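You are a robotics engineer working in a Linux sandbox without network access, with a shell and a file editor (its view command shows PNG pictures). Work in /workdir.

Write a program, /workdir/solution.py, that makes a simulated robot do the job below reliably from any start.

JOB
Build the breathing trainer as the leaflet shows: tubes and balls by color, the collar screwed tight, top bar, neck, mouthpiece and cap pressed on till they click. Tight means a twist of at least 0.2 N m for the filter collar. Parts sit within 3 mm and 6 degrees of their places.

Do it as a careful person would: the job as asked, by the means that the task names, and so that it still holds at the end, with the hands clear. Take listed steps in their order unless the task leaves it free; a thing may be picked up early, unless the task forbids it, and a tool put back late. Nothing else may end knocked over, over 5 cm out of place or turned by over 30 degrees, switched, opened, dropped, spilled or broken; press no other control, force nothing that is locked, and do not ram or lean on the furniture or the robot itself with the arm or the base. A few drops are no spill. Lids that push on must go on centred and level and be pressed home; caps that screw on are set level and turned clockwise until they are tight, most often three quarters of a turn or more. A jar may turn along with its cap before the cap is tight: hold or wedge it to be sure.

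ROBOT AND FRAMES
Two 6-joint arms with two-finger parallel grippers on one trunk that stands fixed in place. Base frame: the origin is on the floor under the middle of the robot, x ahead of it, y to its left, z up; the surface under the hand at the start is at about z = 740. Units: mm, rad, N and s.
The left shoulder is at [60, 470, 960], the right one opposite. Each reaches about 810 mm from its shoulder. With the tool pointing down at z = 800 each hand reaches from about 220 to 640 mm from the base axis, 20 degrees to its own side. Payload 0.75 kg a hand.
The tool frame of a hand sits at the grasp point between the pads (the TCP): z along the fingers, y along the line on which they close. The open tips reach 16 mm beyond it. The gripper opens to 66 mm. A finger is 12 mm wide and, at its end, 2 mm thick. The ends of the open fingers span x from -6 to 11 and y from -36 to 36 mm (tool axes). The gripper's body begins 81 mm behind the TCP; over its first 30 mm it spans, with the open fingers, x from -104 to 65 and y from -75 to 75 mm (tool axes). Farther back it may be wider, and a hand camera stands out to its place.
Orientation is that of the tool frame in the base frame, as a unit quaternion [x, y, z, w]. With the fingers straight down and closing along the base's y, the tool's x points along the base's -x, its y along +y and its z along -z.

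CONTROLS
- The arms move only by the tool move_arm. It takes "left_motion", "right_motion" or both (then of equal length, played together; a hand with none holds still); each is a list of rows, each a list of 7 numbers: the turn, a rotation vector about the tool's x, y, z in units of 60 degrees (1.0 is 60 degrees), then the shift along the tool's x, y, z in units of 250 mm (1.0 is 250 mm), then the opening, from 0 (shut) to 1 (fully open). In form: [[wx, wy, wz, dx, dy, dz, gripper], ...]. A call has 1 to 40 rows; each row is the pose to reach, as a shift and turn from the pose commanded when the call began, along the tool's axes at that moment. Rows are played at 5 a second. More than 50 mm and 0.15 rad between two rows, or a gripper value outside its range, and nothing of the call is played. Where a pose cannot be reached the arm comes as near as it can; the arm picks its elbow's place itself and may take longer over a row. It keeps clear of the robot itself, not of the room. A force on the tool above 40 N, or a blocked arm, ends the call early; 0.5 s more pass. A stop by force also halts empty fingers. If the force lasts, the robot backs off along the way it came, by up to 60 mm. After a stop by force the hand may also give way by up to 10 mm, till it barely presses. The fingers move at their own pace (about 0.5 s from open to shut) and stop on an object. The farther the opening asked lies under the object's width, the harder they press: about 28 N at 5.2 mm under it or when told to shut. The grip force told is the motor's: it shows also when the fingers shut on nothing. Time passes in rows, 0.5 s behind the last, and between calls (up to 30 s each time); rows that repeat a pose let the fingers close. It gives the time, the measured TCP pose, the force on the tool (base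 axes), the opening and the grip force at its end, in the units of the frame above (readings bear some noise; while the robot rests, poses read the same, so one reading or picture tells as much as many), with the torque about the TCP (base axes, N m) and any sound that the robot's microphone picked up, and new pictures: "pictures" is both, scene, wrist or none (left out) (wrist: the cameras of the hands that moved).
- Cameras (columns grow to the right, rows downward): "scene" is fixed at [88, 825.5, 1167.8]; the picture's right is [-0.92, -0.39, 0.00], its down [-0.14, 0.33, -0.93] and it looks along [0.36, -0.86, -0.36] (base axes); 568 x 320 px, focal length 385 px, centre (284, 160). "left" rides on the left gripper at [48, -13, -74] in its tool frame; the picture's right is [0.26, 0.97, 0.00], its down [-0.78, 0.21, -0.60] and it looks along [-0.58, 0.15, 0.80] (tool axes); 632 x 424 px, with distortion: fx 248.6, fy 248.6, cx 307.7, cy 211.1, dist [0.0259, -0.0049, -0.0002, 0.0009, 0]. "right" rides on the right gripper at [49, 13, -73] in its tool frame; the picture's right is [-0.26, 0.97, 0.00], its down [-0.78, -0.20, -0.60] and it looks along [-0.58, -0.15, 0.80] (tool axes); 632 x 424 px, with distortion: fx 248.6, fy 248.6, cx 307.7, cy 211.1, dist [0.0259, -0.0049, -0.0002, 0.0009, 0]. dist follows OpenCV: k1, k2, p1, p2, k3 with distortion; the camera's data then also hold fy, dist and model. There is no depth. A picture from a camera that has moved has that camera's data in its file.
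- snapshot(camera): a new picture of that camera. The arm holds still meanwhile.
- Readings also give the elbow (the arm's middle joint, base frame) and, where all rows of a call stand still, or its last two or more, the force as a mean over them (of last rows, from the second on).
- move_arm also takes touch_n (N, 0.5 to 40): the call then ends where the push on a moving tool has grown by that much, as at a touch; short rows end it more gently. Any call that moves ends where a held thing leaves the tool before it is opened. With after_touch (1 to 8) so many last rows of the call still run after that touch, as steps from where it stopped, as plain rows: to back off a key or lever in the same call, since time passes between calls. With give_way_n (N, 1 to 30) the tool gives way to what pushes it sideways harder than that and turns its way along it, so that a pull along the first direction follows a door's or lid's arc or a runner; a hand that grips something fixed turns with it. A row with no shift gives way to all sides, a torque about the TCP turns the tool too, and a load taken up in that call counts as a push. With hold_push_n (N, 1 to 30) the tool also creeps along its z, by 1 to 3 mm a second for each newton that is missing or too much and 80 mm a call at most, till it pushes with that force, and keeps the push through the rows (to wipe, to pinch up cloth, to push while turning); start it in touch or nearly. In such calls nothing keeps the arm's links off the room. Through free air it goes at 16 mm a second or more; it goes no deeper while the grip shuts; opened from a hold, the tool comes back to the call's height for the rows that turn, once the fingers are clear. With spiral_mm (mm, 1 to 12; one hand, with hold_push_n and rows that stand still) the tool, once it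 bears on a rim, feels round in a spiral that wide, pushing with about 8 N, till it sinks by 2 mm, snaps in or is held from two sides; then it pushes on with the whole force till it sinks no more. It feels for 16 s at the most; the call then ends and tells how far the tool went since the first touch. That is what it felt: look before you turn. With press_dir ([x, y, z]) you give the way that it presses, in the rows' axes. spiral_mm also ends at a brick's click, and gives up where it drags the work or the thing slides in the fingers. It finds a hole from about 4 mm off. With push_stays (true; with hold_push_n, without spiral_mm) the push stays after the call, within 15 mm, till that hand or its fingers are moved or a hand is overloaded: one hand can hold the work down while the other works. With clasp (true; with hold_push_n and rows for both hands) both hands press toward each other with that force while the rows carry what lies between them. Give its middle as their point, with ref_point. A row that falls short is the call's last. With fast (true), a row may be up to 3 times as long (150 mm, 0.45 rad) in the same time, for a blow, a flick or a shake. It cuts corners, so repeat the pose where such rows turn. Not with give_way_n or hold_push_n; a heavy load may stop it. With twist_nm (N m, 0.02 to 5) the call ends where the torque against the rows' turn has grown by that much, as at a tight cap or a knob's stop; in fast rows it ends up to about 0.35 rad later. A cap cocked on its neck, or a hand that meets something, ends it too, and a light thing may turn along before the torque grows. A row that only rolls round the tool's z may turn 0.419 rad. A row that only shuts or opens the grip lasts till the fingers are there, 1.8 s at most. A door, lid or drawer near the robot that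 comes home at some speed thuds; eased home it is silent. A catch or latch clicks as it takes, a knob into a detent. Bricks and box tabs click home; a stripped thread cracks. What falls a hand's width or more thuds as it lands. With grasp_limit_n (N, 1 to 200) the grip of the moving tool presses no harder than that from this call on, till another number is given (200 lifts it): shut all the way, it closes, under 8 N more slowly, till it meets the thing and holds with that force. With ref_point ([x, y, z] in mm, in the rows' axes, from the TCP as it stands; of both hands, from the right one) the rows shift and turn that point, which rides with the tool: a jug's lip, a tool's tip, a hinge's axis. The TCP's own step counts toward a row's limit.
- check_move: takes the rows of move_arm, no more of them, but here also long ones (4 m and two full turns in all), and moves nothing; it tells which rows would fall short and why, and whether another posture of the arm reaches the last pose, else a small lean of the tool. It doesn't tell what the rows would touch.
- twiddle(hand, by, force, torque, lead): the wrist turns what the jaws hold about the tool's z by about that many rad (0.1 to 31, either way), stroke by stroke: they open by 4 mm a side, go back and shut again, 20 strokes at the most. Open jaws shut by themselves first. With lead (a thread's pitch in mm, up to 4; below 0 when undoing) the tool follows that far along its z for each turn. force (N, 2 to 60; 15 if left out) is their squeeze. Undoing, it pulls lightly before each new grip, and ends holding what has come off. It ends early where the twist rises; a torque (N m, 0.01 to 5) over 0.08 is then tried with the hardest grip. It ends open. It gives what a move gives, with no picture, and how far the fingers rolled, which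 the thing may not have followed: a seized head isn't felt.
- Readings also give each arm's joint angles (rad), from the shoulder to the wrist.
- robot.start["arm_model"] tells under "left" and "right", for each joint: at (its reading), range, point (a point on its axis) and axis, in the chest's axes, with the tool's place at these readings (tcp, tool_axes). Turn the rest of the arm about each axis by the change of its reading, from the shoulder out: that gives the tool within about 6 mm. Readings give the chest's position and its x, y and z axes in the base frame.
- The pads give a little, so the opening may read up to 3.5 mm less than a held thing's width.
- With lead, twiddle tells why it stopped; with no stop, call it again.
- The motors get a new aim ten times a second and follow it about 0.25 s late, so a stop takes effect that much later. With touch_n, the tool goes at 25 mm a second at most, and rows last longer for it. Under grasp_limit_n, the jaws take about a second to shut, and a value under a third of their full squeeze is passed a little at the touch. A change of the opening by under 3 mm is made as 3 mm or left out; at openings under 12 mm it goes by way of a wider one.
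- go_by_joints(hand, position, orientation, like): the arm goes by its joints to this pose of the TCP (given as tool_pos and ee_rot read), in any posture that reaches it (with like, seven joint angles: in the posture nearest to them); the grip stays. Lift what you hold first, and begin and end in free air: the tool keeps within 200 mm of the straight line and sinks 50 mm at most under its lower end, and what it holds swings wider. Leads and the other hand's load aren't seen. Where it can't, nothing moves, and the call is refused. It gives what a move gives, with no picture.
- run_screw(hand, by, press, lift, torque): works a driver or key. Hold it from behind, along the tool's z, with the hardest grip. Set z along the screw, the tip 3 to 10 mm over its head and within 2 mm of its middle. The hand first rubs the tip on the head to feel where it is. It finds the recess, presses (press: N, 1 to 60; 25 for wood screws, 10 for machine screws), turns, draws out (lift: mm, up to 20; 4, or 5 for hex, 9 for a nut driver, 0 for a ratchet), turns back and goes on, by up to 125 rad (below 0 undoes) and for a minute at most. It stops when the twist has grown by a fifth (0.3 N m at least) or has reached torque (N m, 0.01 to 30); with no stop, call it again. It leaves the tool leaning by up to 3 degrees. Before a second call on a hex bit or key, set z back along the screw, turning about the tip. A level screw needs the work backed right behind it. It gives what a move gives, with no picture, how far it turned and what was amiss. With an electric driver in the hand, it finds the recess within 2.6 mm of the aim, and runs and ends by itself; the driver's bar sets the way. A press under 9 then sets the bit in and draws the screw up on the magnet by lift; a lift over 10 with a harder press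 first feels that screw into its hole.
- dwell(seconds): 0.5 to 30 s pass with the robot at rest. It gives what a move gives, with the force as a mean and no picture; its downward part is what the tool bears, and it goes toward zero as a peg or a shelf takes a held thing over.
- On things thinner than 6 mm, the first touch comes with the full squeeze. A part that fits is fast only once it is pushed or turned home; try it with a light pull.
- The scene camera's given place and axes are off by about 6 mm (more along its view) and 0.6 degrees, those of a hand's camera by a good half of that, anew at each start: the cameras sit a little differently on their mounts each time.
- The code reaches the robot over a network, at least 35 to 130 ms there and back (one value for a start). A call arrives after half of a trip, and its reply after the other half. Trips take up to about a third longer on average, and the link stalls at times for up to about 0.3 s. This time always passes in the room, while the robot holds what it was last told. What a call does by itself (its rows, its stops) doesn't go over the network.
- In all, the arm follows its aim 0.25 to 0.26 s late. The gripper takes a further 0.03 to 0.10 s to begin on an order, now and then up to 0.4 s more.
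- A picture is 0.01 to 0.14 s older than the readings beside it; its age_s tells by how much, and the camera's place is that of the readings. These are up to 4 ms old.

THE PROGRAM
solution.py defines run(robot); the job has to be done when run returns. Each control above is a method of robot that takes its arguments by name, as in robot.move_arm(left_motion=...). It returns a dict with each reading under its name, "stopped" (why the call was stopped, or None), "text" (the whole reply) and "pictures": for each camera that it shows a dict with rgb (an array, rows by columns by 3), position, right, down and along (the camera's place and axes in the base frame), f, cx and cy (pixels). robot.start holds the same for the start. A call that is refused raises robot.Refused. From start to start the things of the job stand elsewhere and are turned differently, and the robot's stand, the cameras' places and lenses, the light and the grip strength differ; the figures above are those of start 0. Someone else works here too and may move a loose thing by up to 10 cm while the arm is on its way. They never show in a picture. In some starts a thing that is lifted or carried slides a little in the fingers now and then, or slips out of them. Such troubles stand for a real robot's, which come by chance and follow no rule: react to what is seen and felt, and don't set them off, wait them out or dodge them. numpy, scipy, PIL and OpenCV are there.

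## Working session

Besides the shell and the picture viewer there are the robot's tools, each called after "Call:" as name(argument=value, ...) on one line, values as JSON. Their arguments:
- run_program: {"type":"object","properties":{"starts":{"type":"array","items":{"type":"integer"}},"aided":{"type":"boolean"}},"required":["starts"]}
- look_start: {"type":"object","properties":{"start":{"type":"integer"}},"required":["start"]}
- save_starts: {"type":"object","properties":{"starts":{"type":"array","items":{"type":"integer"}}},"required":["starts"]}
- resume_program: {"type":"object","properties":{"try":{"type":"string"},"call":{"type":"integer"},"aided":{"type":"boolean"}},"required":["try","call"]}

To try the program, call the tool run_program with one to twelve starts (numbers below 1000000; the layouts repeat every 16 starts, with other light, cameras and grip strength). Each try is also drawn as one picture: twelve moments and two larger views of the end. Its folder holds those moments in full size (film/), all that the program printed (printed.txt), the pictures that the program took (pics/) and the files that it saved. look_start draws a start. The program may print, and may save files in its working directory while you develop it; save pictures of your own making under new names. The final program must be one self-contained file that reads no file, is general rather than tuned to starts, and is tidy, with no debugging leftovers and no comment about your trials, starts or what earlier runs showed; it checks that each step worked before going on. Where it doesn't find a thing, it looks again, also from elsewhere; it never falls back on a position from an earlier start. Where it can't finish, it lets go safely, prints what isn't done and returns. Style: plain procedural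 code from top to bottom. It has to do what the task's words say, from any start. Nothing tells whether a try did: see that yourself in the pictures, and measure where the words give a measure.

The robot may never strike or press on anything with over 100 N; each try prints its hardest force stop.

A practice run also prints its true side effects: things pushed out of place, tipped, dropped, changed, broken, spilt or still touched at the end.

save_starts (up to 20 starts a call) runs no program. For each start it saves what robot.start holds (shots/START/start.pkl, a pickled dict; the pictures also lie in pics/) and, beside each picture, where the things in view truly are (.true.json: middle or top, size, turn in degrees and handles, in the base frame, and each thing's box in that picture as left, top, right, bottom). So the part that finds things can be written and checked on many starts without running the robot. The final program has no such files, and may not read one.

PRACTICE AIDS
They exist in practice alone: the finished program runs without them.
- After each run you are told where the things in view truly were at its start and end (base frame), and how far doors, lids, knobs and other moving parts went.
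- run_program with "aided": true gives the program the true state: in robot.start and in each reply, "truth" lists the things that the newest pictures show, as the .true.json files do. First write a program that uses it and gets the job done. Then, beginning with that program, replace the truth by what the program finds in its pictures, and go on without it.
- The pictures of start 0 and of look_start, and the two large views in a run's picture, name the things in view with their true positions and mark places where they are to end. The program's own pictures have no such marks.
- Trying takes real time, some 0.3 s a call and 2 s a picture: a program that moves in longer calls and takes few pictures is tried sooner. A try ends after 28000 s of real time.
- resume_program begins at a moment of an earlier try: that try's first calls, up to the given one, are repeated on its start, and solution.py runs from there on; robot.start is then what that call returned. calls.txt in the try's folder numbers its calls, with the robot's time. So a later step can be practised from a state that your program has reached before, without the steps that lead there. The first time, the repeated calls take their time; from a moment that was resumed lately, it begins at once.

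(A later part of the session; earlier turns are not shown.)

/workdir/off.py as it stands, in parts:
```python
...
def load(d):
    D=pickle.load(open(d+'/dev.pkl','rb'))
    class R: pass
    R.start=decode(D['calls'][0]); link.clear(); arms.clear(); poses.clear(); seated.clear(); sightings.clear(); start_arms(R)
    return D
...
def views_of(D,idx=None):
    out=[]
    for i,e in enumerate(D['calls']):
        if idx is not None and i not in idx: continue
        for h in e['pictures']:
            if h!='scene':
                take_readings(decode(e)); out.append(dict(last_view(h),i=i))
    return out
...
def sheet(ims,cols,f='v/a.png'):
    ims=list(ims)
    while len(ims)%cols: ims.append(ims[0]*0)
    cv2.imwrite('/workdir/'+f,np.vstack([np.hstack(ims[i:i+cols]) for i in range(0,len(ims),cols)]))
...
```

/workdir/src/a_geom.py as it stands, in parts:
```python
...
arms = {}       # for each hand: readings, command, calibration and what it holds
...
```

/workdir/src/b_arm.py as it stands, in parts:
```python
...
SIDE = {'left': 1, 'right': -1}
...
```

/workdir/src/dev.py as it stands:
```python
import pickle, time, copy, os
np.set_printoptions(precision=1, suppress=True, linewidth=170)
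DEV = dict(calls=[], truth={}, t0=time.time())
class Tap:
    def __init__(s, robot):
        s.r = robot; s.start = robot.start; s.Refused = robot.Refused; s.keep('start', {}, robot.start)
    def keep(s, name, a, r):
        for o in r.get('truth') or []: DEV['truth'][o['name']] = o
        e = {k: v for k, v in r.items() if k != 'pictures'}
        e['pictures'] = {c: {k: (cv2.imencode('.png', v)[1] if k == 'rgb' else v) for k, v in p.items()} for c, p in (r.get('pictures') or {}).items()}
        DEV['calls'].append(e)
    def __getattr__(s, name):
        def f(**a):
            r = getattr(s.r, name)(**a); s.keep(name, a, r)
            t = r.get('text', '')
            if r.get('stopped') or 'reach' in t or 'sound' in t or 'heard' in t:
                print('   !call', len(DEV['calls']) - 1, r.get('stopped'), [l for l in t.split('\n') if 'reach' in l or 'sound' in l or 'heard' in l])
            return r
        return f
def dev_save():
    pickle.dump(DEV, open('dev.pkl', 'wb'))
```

View /workdir/v/a.png

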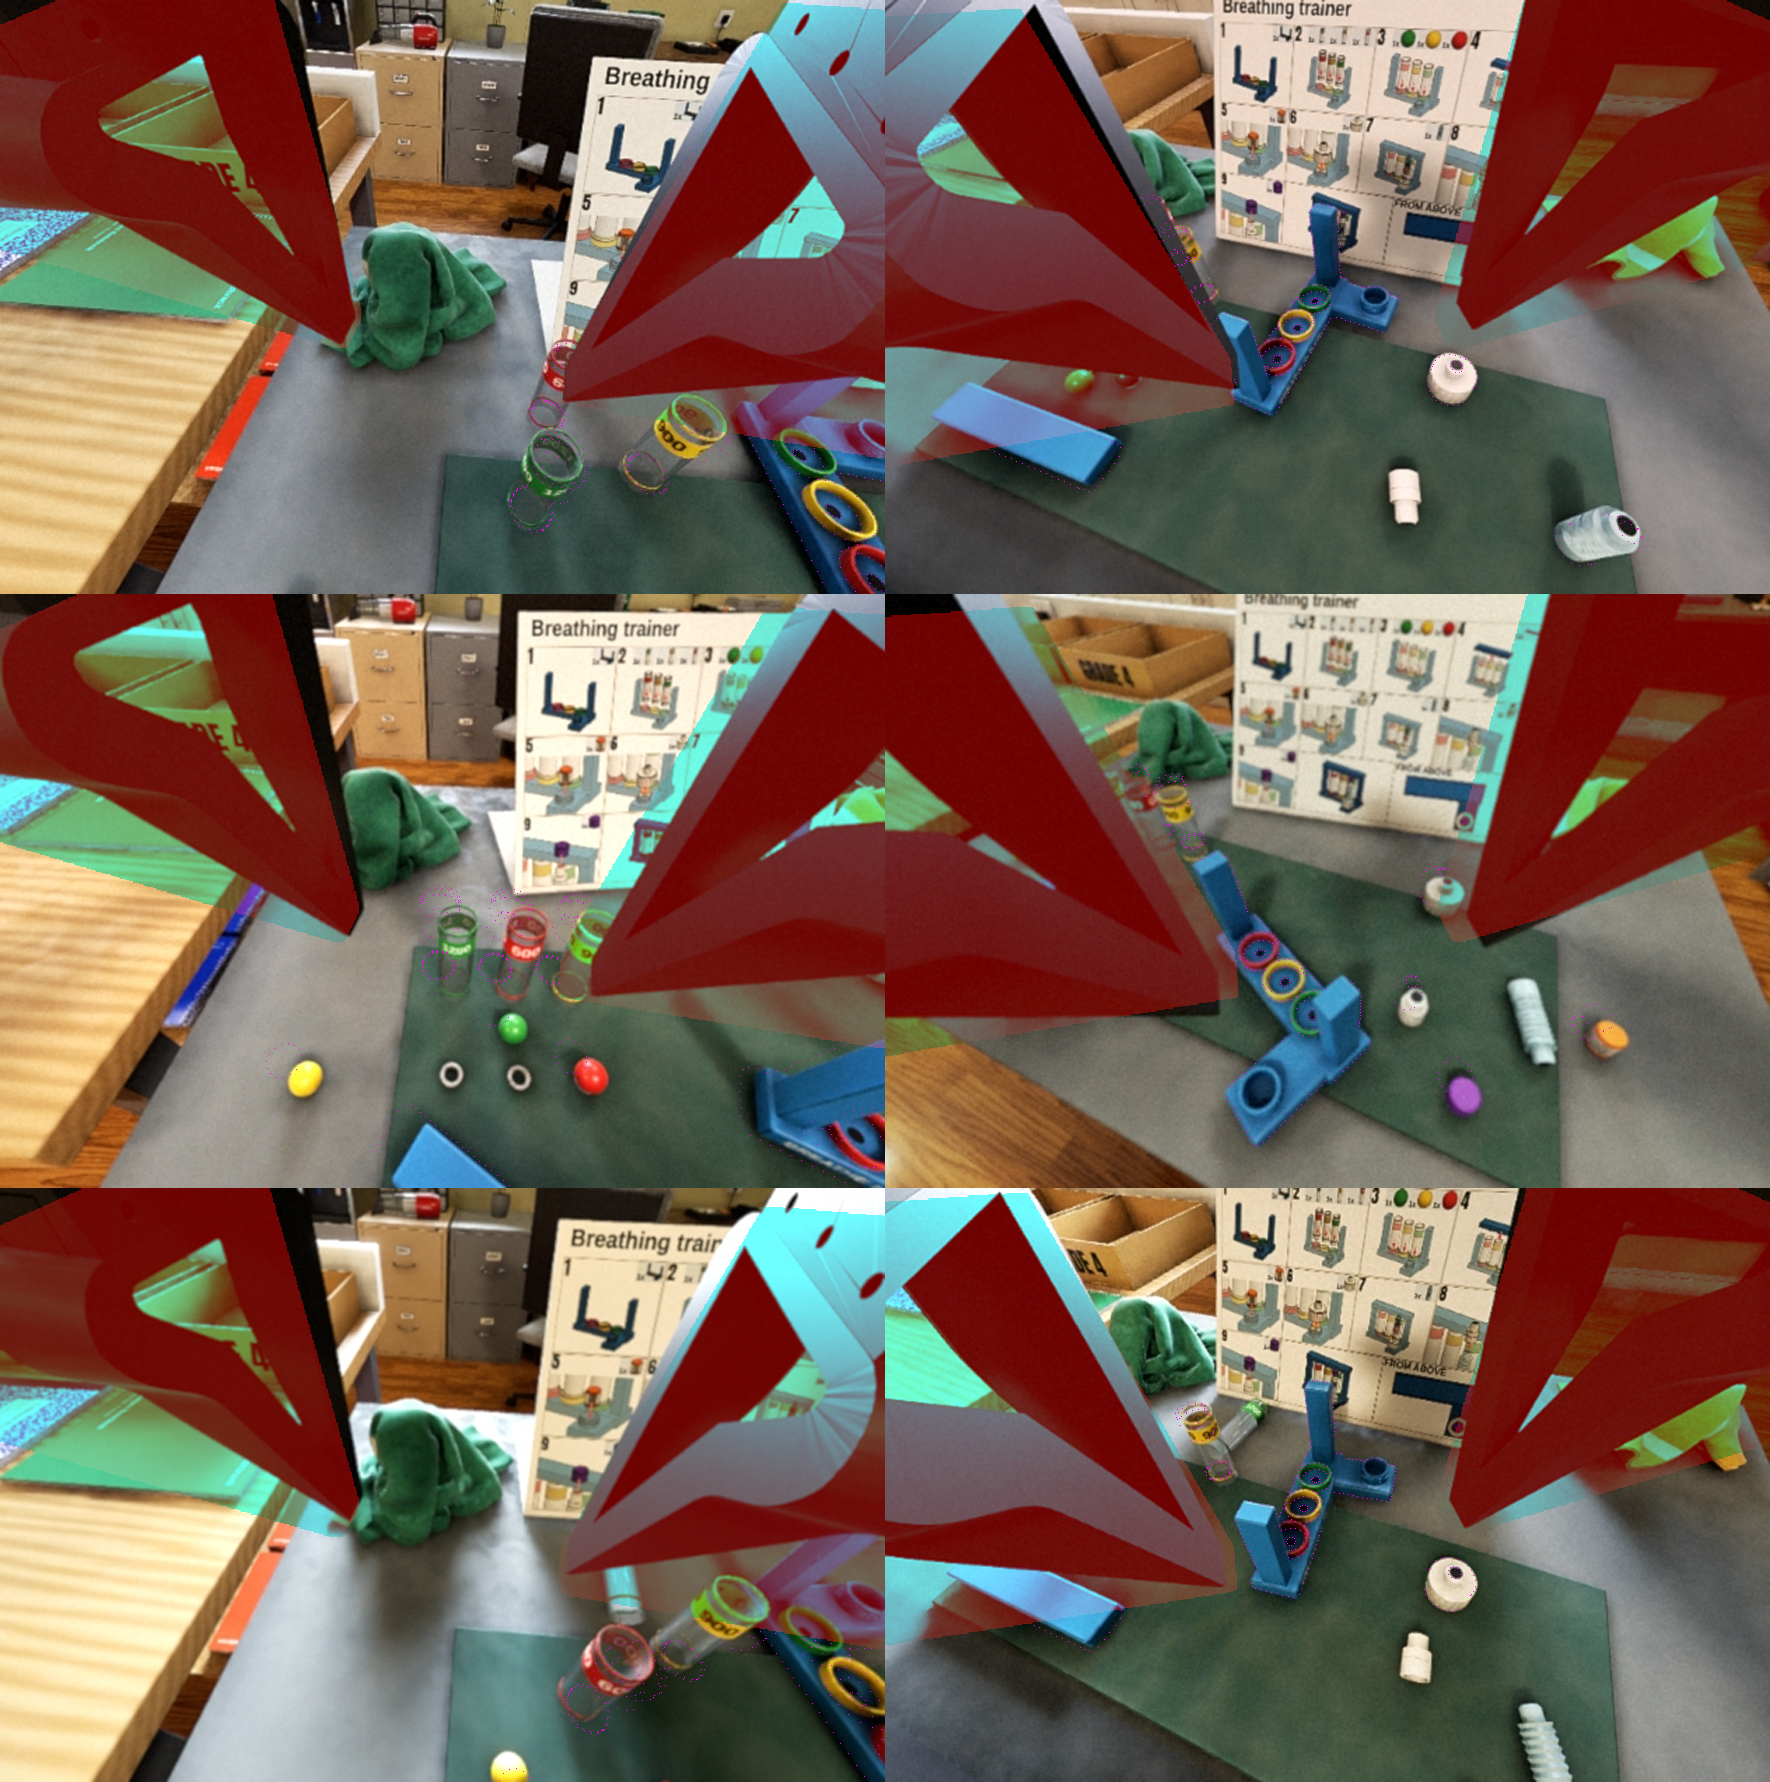

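```bash
cd /workdir && cat > t3.py <<'EOF'
exec(open('off.py').read())
ims=[];G=[]
for d in sorted(glob.glob('runs/009_*')):
    D=load(d); V=views_of(D)
    for h in SIDE:
        vs=[v for v in V if v['hand']==h]; g=[]
        for v in vs:
            l=np.log(v['image'].mean(2)+25); g.append(np.hypot(cv2.Sobel(l,cv2.CV_32F,1,0),cv2.Sobel(l,cv2.CV_32F,0,1))/8)
        g=np.median(g,0); G.append((d,h,g,{k:vs[0][k] for k in('f','fy','cx','cy','dist')},arms[h]['mount']))
        if len(ims)<4: ims.append(np.uint8(np.clip(cv2.resize(g[100:424,130:490],None,fx=2.5,fy=2.5,interpolation=cv2.INTER_CUBIC)*900,0,255)))
pickle.dump(G,open('fg.pkl','wb'))
sheet(ims[:2],2)
for x in G[:2]: print(x[4].round(3).tolist())
EOF
python t3.py
```

```text
[[0.258, -0.776, -0.576, 48.475], [0.966, 0.206, 0.155, -12.374], [-0.002, -0.596, 0.803, -73.229], [0.0, 0.0, 0.0, 1.0]]
[[-0.256, -0.776, -0.576, 48.373], [0.967, -0.205, -0.152, 13.017], [-0.0, -0.596, 0.803, -73.841], [0.0, 0.0, 0.0, 1.0]]
```

View /workdir/v/a.png

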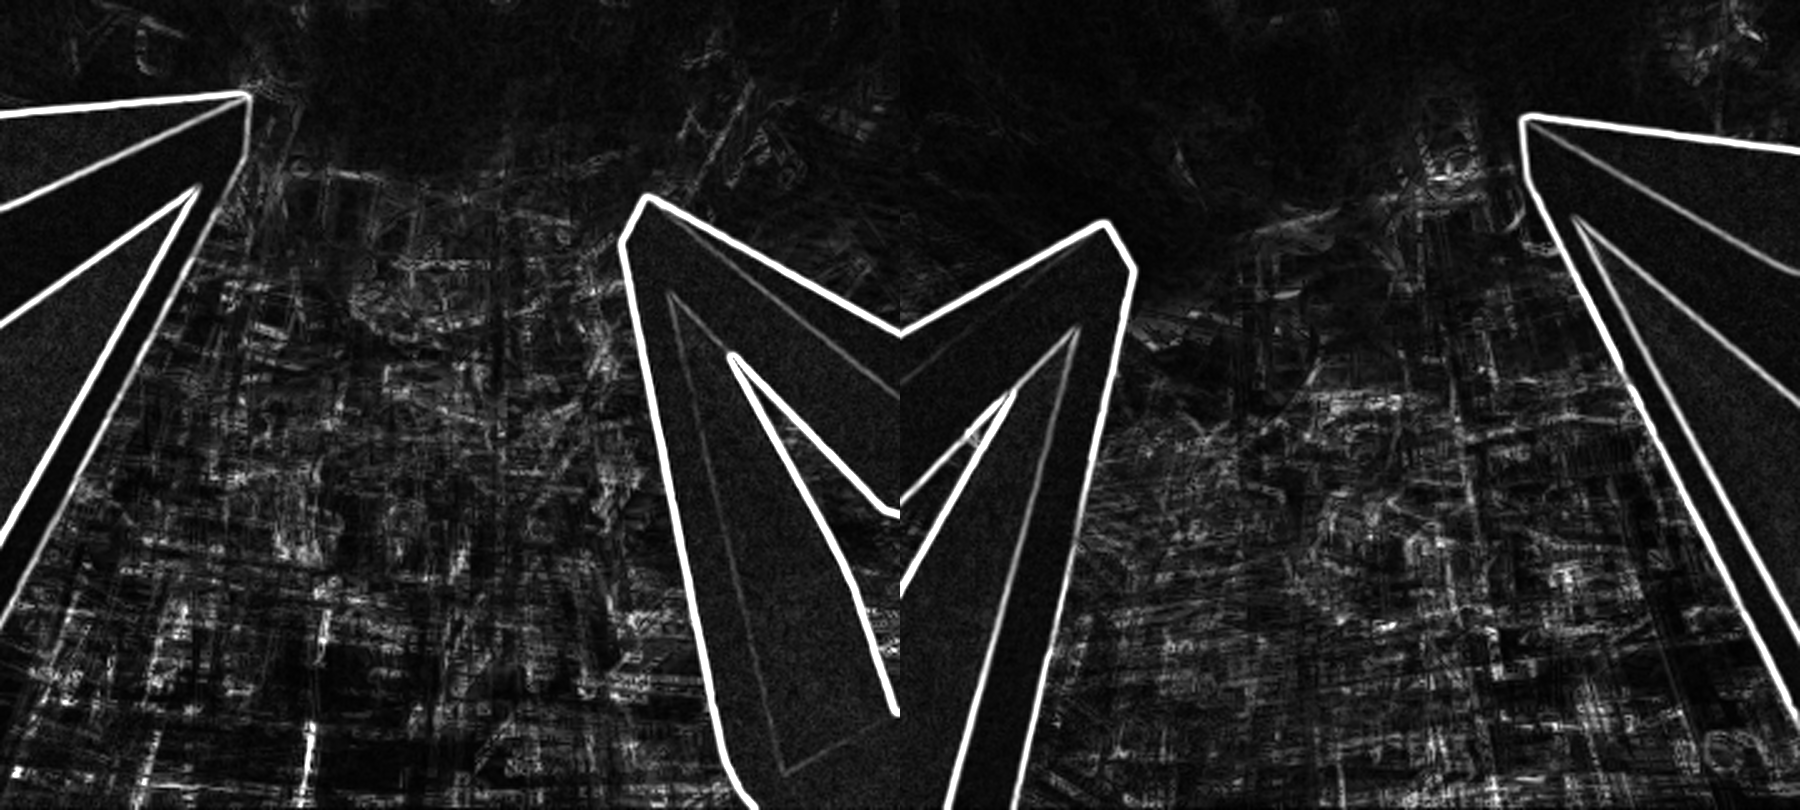

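```bash
cd /workdir; ls; wc -l src/*.py
```

```text
basefits2.pkl
body.py
crops.py
dev_head.py
err2.py
err2b.py
fg.pkl
fing.py
fitbase.py
g.pkl
lay.py
lib.py
mont.py
off.py
old
pics
refine.py
runs
shots
solution.py
src
start0
t1.py
t2.py
t3.py
v
vis.py
   95 src/a_geom.py
  182 src/b_arm.py
   60 src/c_models.py
  251 src/d_vision.py
   21 src/dev.py
   59 src/e_calib.py
   75 src/f_find.py
  743 total
```

```bash
cd /workdir; cat src/a_geom.py src/b_arm.py src/c_models.py
```

```text
"""Builds the breathing trainer.

The hand cameras find the parts by fitting models of them to the pictures, and views of the base
calibrate the arms. The base is set where both hands reach it; then each part is picked up, turned
upright by way of the mat where it has to be, put in its place and checked there.
Lengths are in mm, angles in rad, poses are 4 x 4 matrices in the robot's base frame.
"""
import cv2
import numpy as np
from scipy.spatial.transform import Rotation

DEG = np.pi / 180
UP = np.array([0., 0., 1.])
TABLE_Z, MAT_Z = 740., 746.

link = {}       # the robot and its last reply
arms = {}       # for each hand: readings, command, calibration and what it holds
poses = {}      # where each thing that is not held was last seen
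seated = []     # the parts that are in their places on the base
sightings = []  # views of the base, for the calibration


class Trouble(Exception):
    """A step did not work."""


# ---------------------------------------------------------------- geometry

def unit(v):
    return v / np.maximum(np.linalg.norm(v, axis=-1, keepdims=True), 1e-9)


def turn(vector):
    return Rotation.from_rotvec(vector).as_matrix()


def about(axis, angle):
    """Rotations by one or many angles about the x, y or z axis (0, 1, 2)."""
    angle = np.asarray(angle, float)
    i, j = (axis + 1) % 3, (axis + 2) % 3
    R = np.zeros(angle.shape + (3, 3))
    R[..., axis, axis] = 1
    R[..., i, i] = R[..., j, j] = np.cos(angle)
    R[..., j, i] = np.sin(angle)
    R[..., i, j] = -np.sin(angle)
    return R


def frame(point=(0, 0, 0), R=np.eye(3)):
    point = np.asarray(point, float)
    T = np.zeros(np.broadcast_shapes(point.shape[:-1], R.shape[:-2]) + (4, 4))
    T[..., :3, :3], T[..., :3, 3], T[..., 3, 3] = R, point, 1
    return T


def inv(T):
    return np.linalg.inv(T)


def place(T, points):
    return np.asarray(points, float) @ T[:3, :3].T + T[:3, 3]


def shifted(T, shift):
    return frame(T[..., :3, 3] + shift, T[..., :3, :3])


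def nudged(T, step):
    """The pose after a shift (first three numbers) and a turn about its own origin (last three)."""
    return frame(T[:3, 3] + step[:3], turn(step[3:]) @ T[:3, :3])


def gap(A, B):
    """The step that takes pose B to pose A."""
    return np.r_[A[:3, 3] - B[:3, 3], Rotation.from_matrix(A[:3, :3] @ B[:3, :3].T).as_rotvec()]


def angle_between(a, b):
    return np.arccos(np.clip(unit(a) @ unit(b), -1, 1))


def swing(a, b):
    """The least rotation that takes direction a to direction b."""
    return turn(unit(np.cross(a, b)) * angle_between(a, b))


def downward(yaw, pitch=0):
    """Tool axes with the fingers down, headed by yaw and tipped forward by pitch (degrees)."""
    return about(2, np.multiply(yaw, DEG)) @ about(1, np.pi - np.multiply(pitch, DEG))


def ramp(x, low, high):
    return np.clip((x - low) / (high - low), 0, 1)


# ---------------------------------------------------------------- the arms

SIDE = {'left': 1, 'right': -1}
UPPER_ARM, FOREARM, TOOL_LENGTH, FULL_OPENING = np.array([59.55, 0, 300]), 300., 199.75, 66.
JOINT_LOW = np.array([-2.9, -1.6, 0.6, -2.6, 0.3, -2.85])
JOINT_HIGH = np.array([2.9, 1.1, 2.9, 2.6, 2.05, 2.85])
STIFFNESS = np.array([43, 265, 227, 10.4, 37, 10.4])         # N m for each rad of lag
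FRICTION = np.array([.15, .15, .37, .15, .2, .15]) * DEG     # lag that a joint needs to move ...
LOAD_FRICTION = np.array([0, .08, 0, 0, 0, 0]) * DEG         # ... and more for each N m that it bears
SAG = np.array([0, -.15, 0, 0, 0, 0]) * DEG                  # lag at rest for each N m
FLEX = np.array([0, 0, -.17, 0, .32, 0]) * DEG               # bending behind the motor for each N m


def shoulder(hand):
    return np.array([60., 470. * SIDE[hand], 960.])


def chain(hand, q):
    """Tool pose, and a point and the axis of each joint, for one or many sets of joint angles."""
    s = -SIDE[hand]
    upper = about(2, s * q[..., 0]) @ about(1, q[..., 1])
    fore = upper @ about(1, q[..., 2])
    rolled = fore @ about(2, s * q[..., 3])
    R = rolled @ about(1, q[..., 4]) @ about(2, s * q[..., 5])
    elbow = shoulder(hand) + upper @ UPPER_ARM
    wrist = elbow + FOREARM * fore[..., 2]
    root = shoulder(hand) + 0 * elbow
    points = np.stack([root, root, elbow, wrist, wrist, wrist], -2)
    axes = np.stack([s * UP + 0 * elbow, upper[..., 1], fore[..., 1], s * fore[..., 2], rolled[..., 1],
                     s * R[..., 2]], -2)
    return frame(wrist + TOOL_LENGTH * R[..., 2], R), points, axes


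def forward(hand, q):
    return chain(hand, np.asarray(q))[0]


def inverse(hand, T):
    """Joint angles for one or many tool poses, and how far they keep from their limits."""
    s = -SIDE[hand]
    wrist = T[..., :3, 3] - TOOL_LENGTH * T[..., :3, 2] - shoulder(hand)
    length, bend = np.linalg.norm(UPPER_ARM), np.arctan2(UPPER_ARM[0], UPPER_ARM[2])
    cos = np.clip(((wrist ** 2).sum(-1) - length ** 2 - FOREARM ** 2) / (2 * length * FOREARM), -1, 1)
    fold = np.arccos(cos)
    heading = np.arctan2(wrist[..., 1], wrist[..., 0])
    lean = np.arctan2(np.hypot(wrist[..., 0], wrist[..., 1]), wrist[..., 2])
    lean -= np.arctan2(FOREARM * np.sin(fold), length + FOREARM * cos)
    M = about(1, -lean - fold) @ about(2, -heading) @ T[..., :3, :3]
    q = np.stack([s * heading, lean - bend, fold + bend, s * np.arctan2(M[..., 1, 2], M[..., 0, 2]),
                  np.arccos(np.clip(M[..., 2, 2], -1, 1)), s * np.arctan2(M[..., 2, 1], -M[..., 2, 0])], -1)
    return q, np.minimum(q - JOINT_LOW, JOINT_HIGH - q).min(-1)


def jacobian(hand, q, point):
    _, points, axes = chain(hand, q)
    return np.vstack([np.cross(axes, point - points).T, axes.T])


def weight_torque(hand, q):
    T, points, axes = chain(hand, q)
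    torque = np.zeros(6)
    for joint, mass, centre in ((1, .8, .3 * points[1] + .7 * points[2]), (2, .75, .4 * points[2] + .6 * points[3]),
                                (5, .9, points[3] + 90 * T[:3, 2])):
        moments = np.cross(centre - points, -9.81e-3 * mass * UP)
        torque[:joint + 1] += (moments * axes).sum(1)[:joint + 1]
    return torque


def true_joints(hand, reading=None):
    reading = arms[hand]['reading'] if reading is None else reading
    return reading + arms[hand]['offsets'] + FLEX * weight_torque(hand, reading)


def tool(hand, reading=None):
    return forward(hand, true_joints(hand, reading))


def take_readings(reply):
    link['reply'] = reply
    for hand, arm in arms.items():
        arm['reading'] = np.delete(np.array(reply[hand + '_joint angles'], float), 2)
        arm['opening'] = reply[hand + '_opening']


def start_arms(robot):
    link['robot'] = robot
    arms.update({hand: dict(offsets=np.zeros(6), mount_error=np.zeros(6), held=None, grip=FULL_OPENING)
                 for hand in SIDE})
    take_readings(robot.start)
    for hand, arm in arms.items():
        picture = robot.start['pictures'][hand]
        axes = np.array([picture['right'], picture['down'], picture['along']]).T
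        camera = frame(picture['position'], Rotation.from_matrix(axes).as_matrix())
        arm['mount'] = inv(forward(hand, arm['reading'])) @ camera
        arm['command'] = arm['reading'].copy()
        arm['trim'] = -SAG * weight_torque(hand, arm['reading'])


def command_for(hand, q, motion=0, load=None):
    """What the motors must be told so that the joints come to q, given the way they move and a load to exert."""
    arm, weight = arms[hand], weight_torque(hand, q)
    command = q - arm['offsets'] + (SAG - FLEX) * weight + arm['trim']
    command += (FRICTION + LOAD_FRICTION * np.abs(weight)) * np.clip(motion / (.06 * DEG), -1, 1)
    if load is not None:
        point, force = load
        command += jacobian(hand, q, point)[:3].T @ force / 1000 / STIFFNESS
    return command


def play(hand, commands, picture=False):
    """Plays joint commands as rows, with more rows between them where they lie far apart."""
    arm, steps = arms[hand], []
    for a, b in zip([arm['command']] + commands, commands):
        step = gap(forward(hand, b), forward(hand, a))
        count = 1 + int(max(np.linalg.norm(step[:3]) / 42, np.linalg.norm(step[3:]) / .13))
        steps += [a + (b - a) * (i + 1) / count for i in range(count)]
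    while steps:
        batch, steps = steps[:38], steps[38:]
        moves = inv(forward(hand, arm['command'])) @ forward(hand, batch)
        rows = np.c_[Rotation.from_matrix(moves[:, :3, :3]).as_rotvec() / (60 * DEG), moves[:, :3, 3] / 250,
                     np.full(len(batch), arm['grip'] / FULL_OPENING)]
        reply = link['robot'].move_arm(**{hand + '_motion': rows.tolist()},
                                       pictures='wrist' if picture and not steps else 'none')
        take_readings(reply)
        arm['command'] = batch[-1]
        if reply['stopped']:
            arm['command'] = command_for(hand, true_joints(hand))
            if 'force' in reply['stopped'] or 'block' in reply['stopped']:
                raise Trouble('the %s arm was stopped: %s' % (hand, reply['stopped']))
            return


def follow(hand, path, picture=False):
    """Moves through a list of joint angles, leading each joint by the lag that its friction causes."""
    before = [true_joints(hand)] + path[:-1]
    commands = [command_for(hand, q, q - last) for q, last in zip(path, before)]
    play(hand, commands + [commands[-1], command_for(hand, path[-1])], picture)
    arms[hand]['trim'] += .4 * np.clip(path[-1] - true_joints(hand), -1.5 * DEG, 1.5 * DEG)


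def joint_path(hand, stations, pace=30):
    """Joint angles along straight lines between stations, at most pace mm apart, easing in at the end."""
    fine = np.vstack([np.linspace(a, b, 40) for a, b in zip(stations, stations[1:])])
    T = forward(hand, fine)
    turns = Rotation.from_matrix(T[1:, :3, :3] @ T[:-1, :3, :3].transpose(0, 2, 1)).magnitude()
    steps = np.maximum(np.linalg.norm(np.diff(T[:, :3, 3], axis=0), axis=1), 280 * turns)
    run = np.r_[0, np.cumsum(np.maximum(steps, 150 * np.abs(np.diff(fine, axis=0)).max(1)))]
    marks = np.linspace(0, run[-1], 2 + int(run[-1] / pace))[1:]
    marks = np.r_[marks[0] / 3, marks[:-1], run[-1] - marks[0] / 3, run[-1]]
    return list(np.stack([np.interp(marks, run, joint) for joint in fine.T], 1))


def joints_for(hand, T):
    q, margin = inverse(hand, T)
    if margin < -.17:
        raise Trouble('the %s arm does not reach' % hand)
    return q


def settle(hand, goal, within=1., point=(0, 0, 0)):
    """Corrects the joints until the given point of the tool lies where the goal has it."""
    q = joints_for(hand, goal)
    for _ in range(7):
        error = place(goal, point) - place(tool(hand), point)
        if np.linalg.norm(error * [1, 1, .7]) < within and np.linalg.norm(gap(goal, tool(hand))[3:]) < .012 * within:
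            break
        follow(hand, [q])


def slide(hand, goal, pace=12, picture=False):
    """Moves the tool along a straight line."""
    start = tool(hand)
    step = gap(goal, start)
    count = 1 + int(max(np.linalg.norm(step[:3]), 200 * np.linalg.norm(step[3:])) / pace)
    follow(hand, [joints_for(hand, nudged(start, step * (i + 1) / count)) for i in range(count)], picture)


def set_grip(hand, opening):
    arms[hand]['grip'] = min(opening, FULL_OPENING)
    play(hand, [arms[hand]['command']] * 3)


# ---------------------------------------------------------------- the things

def box(hue, low, high, rounding=2.):
    return dict(kind='box', hue=hue, low=np.array(low, float), high=np.array(high, float), rounding=rounding)


def cylinder(hue, bottom, top, radius, bore=0., at=(0, 0)):
    return dict(kind='cylinder', hue=hue, low=np.array([at[0] - radius, at[1] - radius, bottom], float),
                high=np.array([at[0] + radius, at[1] + radius, top], float), radius=radius, bore=bore)


def sphere(hue, radius):
    return dict(kind='sphere', hue=hue, low=np.array([-radius, -radius, 0.]),
                high=np.array([radius, radius, 2. * radius]), radius=radius, bore=0)


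def spigot(hue, bottom, top):
    return [cylinder(hue, bottom, top - 1.5, 8), cylinder(hue, top - 1.5, top, 6.8),
            cylinder('dark', top, top + .1, 5.4)]


COLOURS = ['red', 'yellow', 'green']
RING_X = {'red': -44., 'yellow': 0., 'green': 44.}
SOCKET = (66., -68.)
MODELS = {
    'base': [box('blue', (-95, -24, 0), (95, 24, 16.4)), box('blue', (42.5, -92, 0), (90.2, -15, 15.4)),
             box('blue', (74.3, -13, 10), (92.5, 13, 121.5)), box('blue', (-92.5, -13, 10), (-74.3, 13, 121.5)),
             cylinder('blue', 10, 31, 15, 12, SOCKET)],
    'top bar': [box('blue', (-93, -19, 0), (93, 19, 23))],
    'filter': [cylinder('orange', 0, 4, 11.5), cylinder('cream', 4, 22, 11.2), cylinder('orange', 22, 26, 11.5)],
    'collar': [cylinder('cream', 0, 26, 21)] + spigot('cream', 26, 38),
    'neck': [cylinder('cyan', 0, 14, 12), cylinder('cyan', 14, 60, 11.3)] + spigot('cyan', 60, 72),
    'mouthpiece': [cylinder('cream', 0, 23, 11.5)] + spigot('cream', 23, 35),
    'cap': [cylinder('purple', 0, 19, 11.5)],
    'leaflet': [box('cream', (0, -210, 0), (4, 210, 300), 0)],
}
for colour, ring_x in RING_X.items():
    MODELS['base'] += [cylinder(colour, 16.4, 25.9, 19.6, 16.6, (ring_x, 0)),
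                       cylinder('dark', 16.4, 16.6, 4.6, 0, (ring_x, 0))]
    MODELS[colour + ' tube'] = [cylinder(colour, 76, 94, 15.6, 15), cylinder(colour, 102, 104, 15.5, 14),
                                cylinder(colour, 10, 12.5, 15.6, 15), cylinder('clear', 0, 104, 15.5)]
    MODELS[colour + ' ball'] = [sphere(colour, 12)]


def bounds(model):
    return np.min([solid['low'] for solid in model], 0), np.max([solid['high'] for solid in model], 0)


def middle(solid):
    return (solid['low'] + solid['high']) / 2


def is_round(name):
    return name not in ('base', 'top bar', 'leaflet')


def centre(name, T):
    return place(T, np.mean(bounds(MODELS[name]), 0))
```

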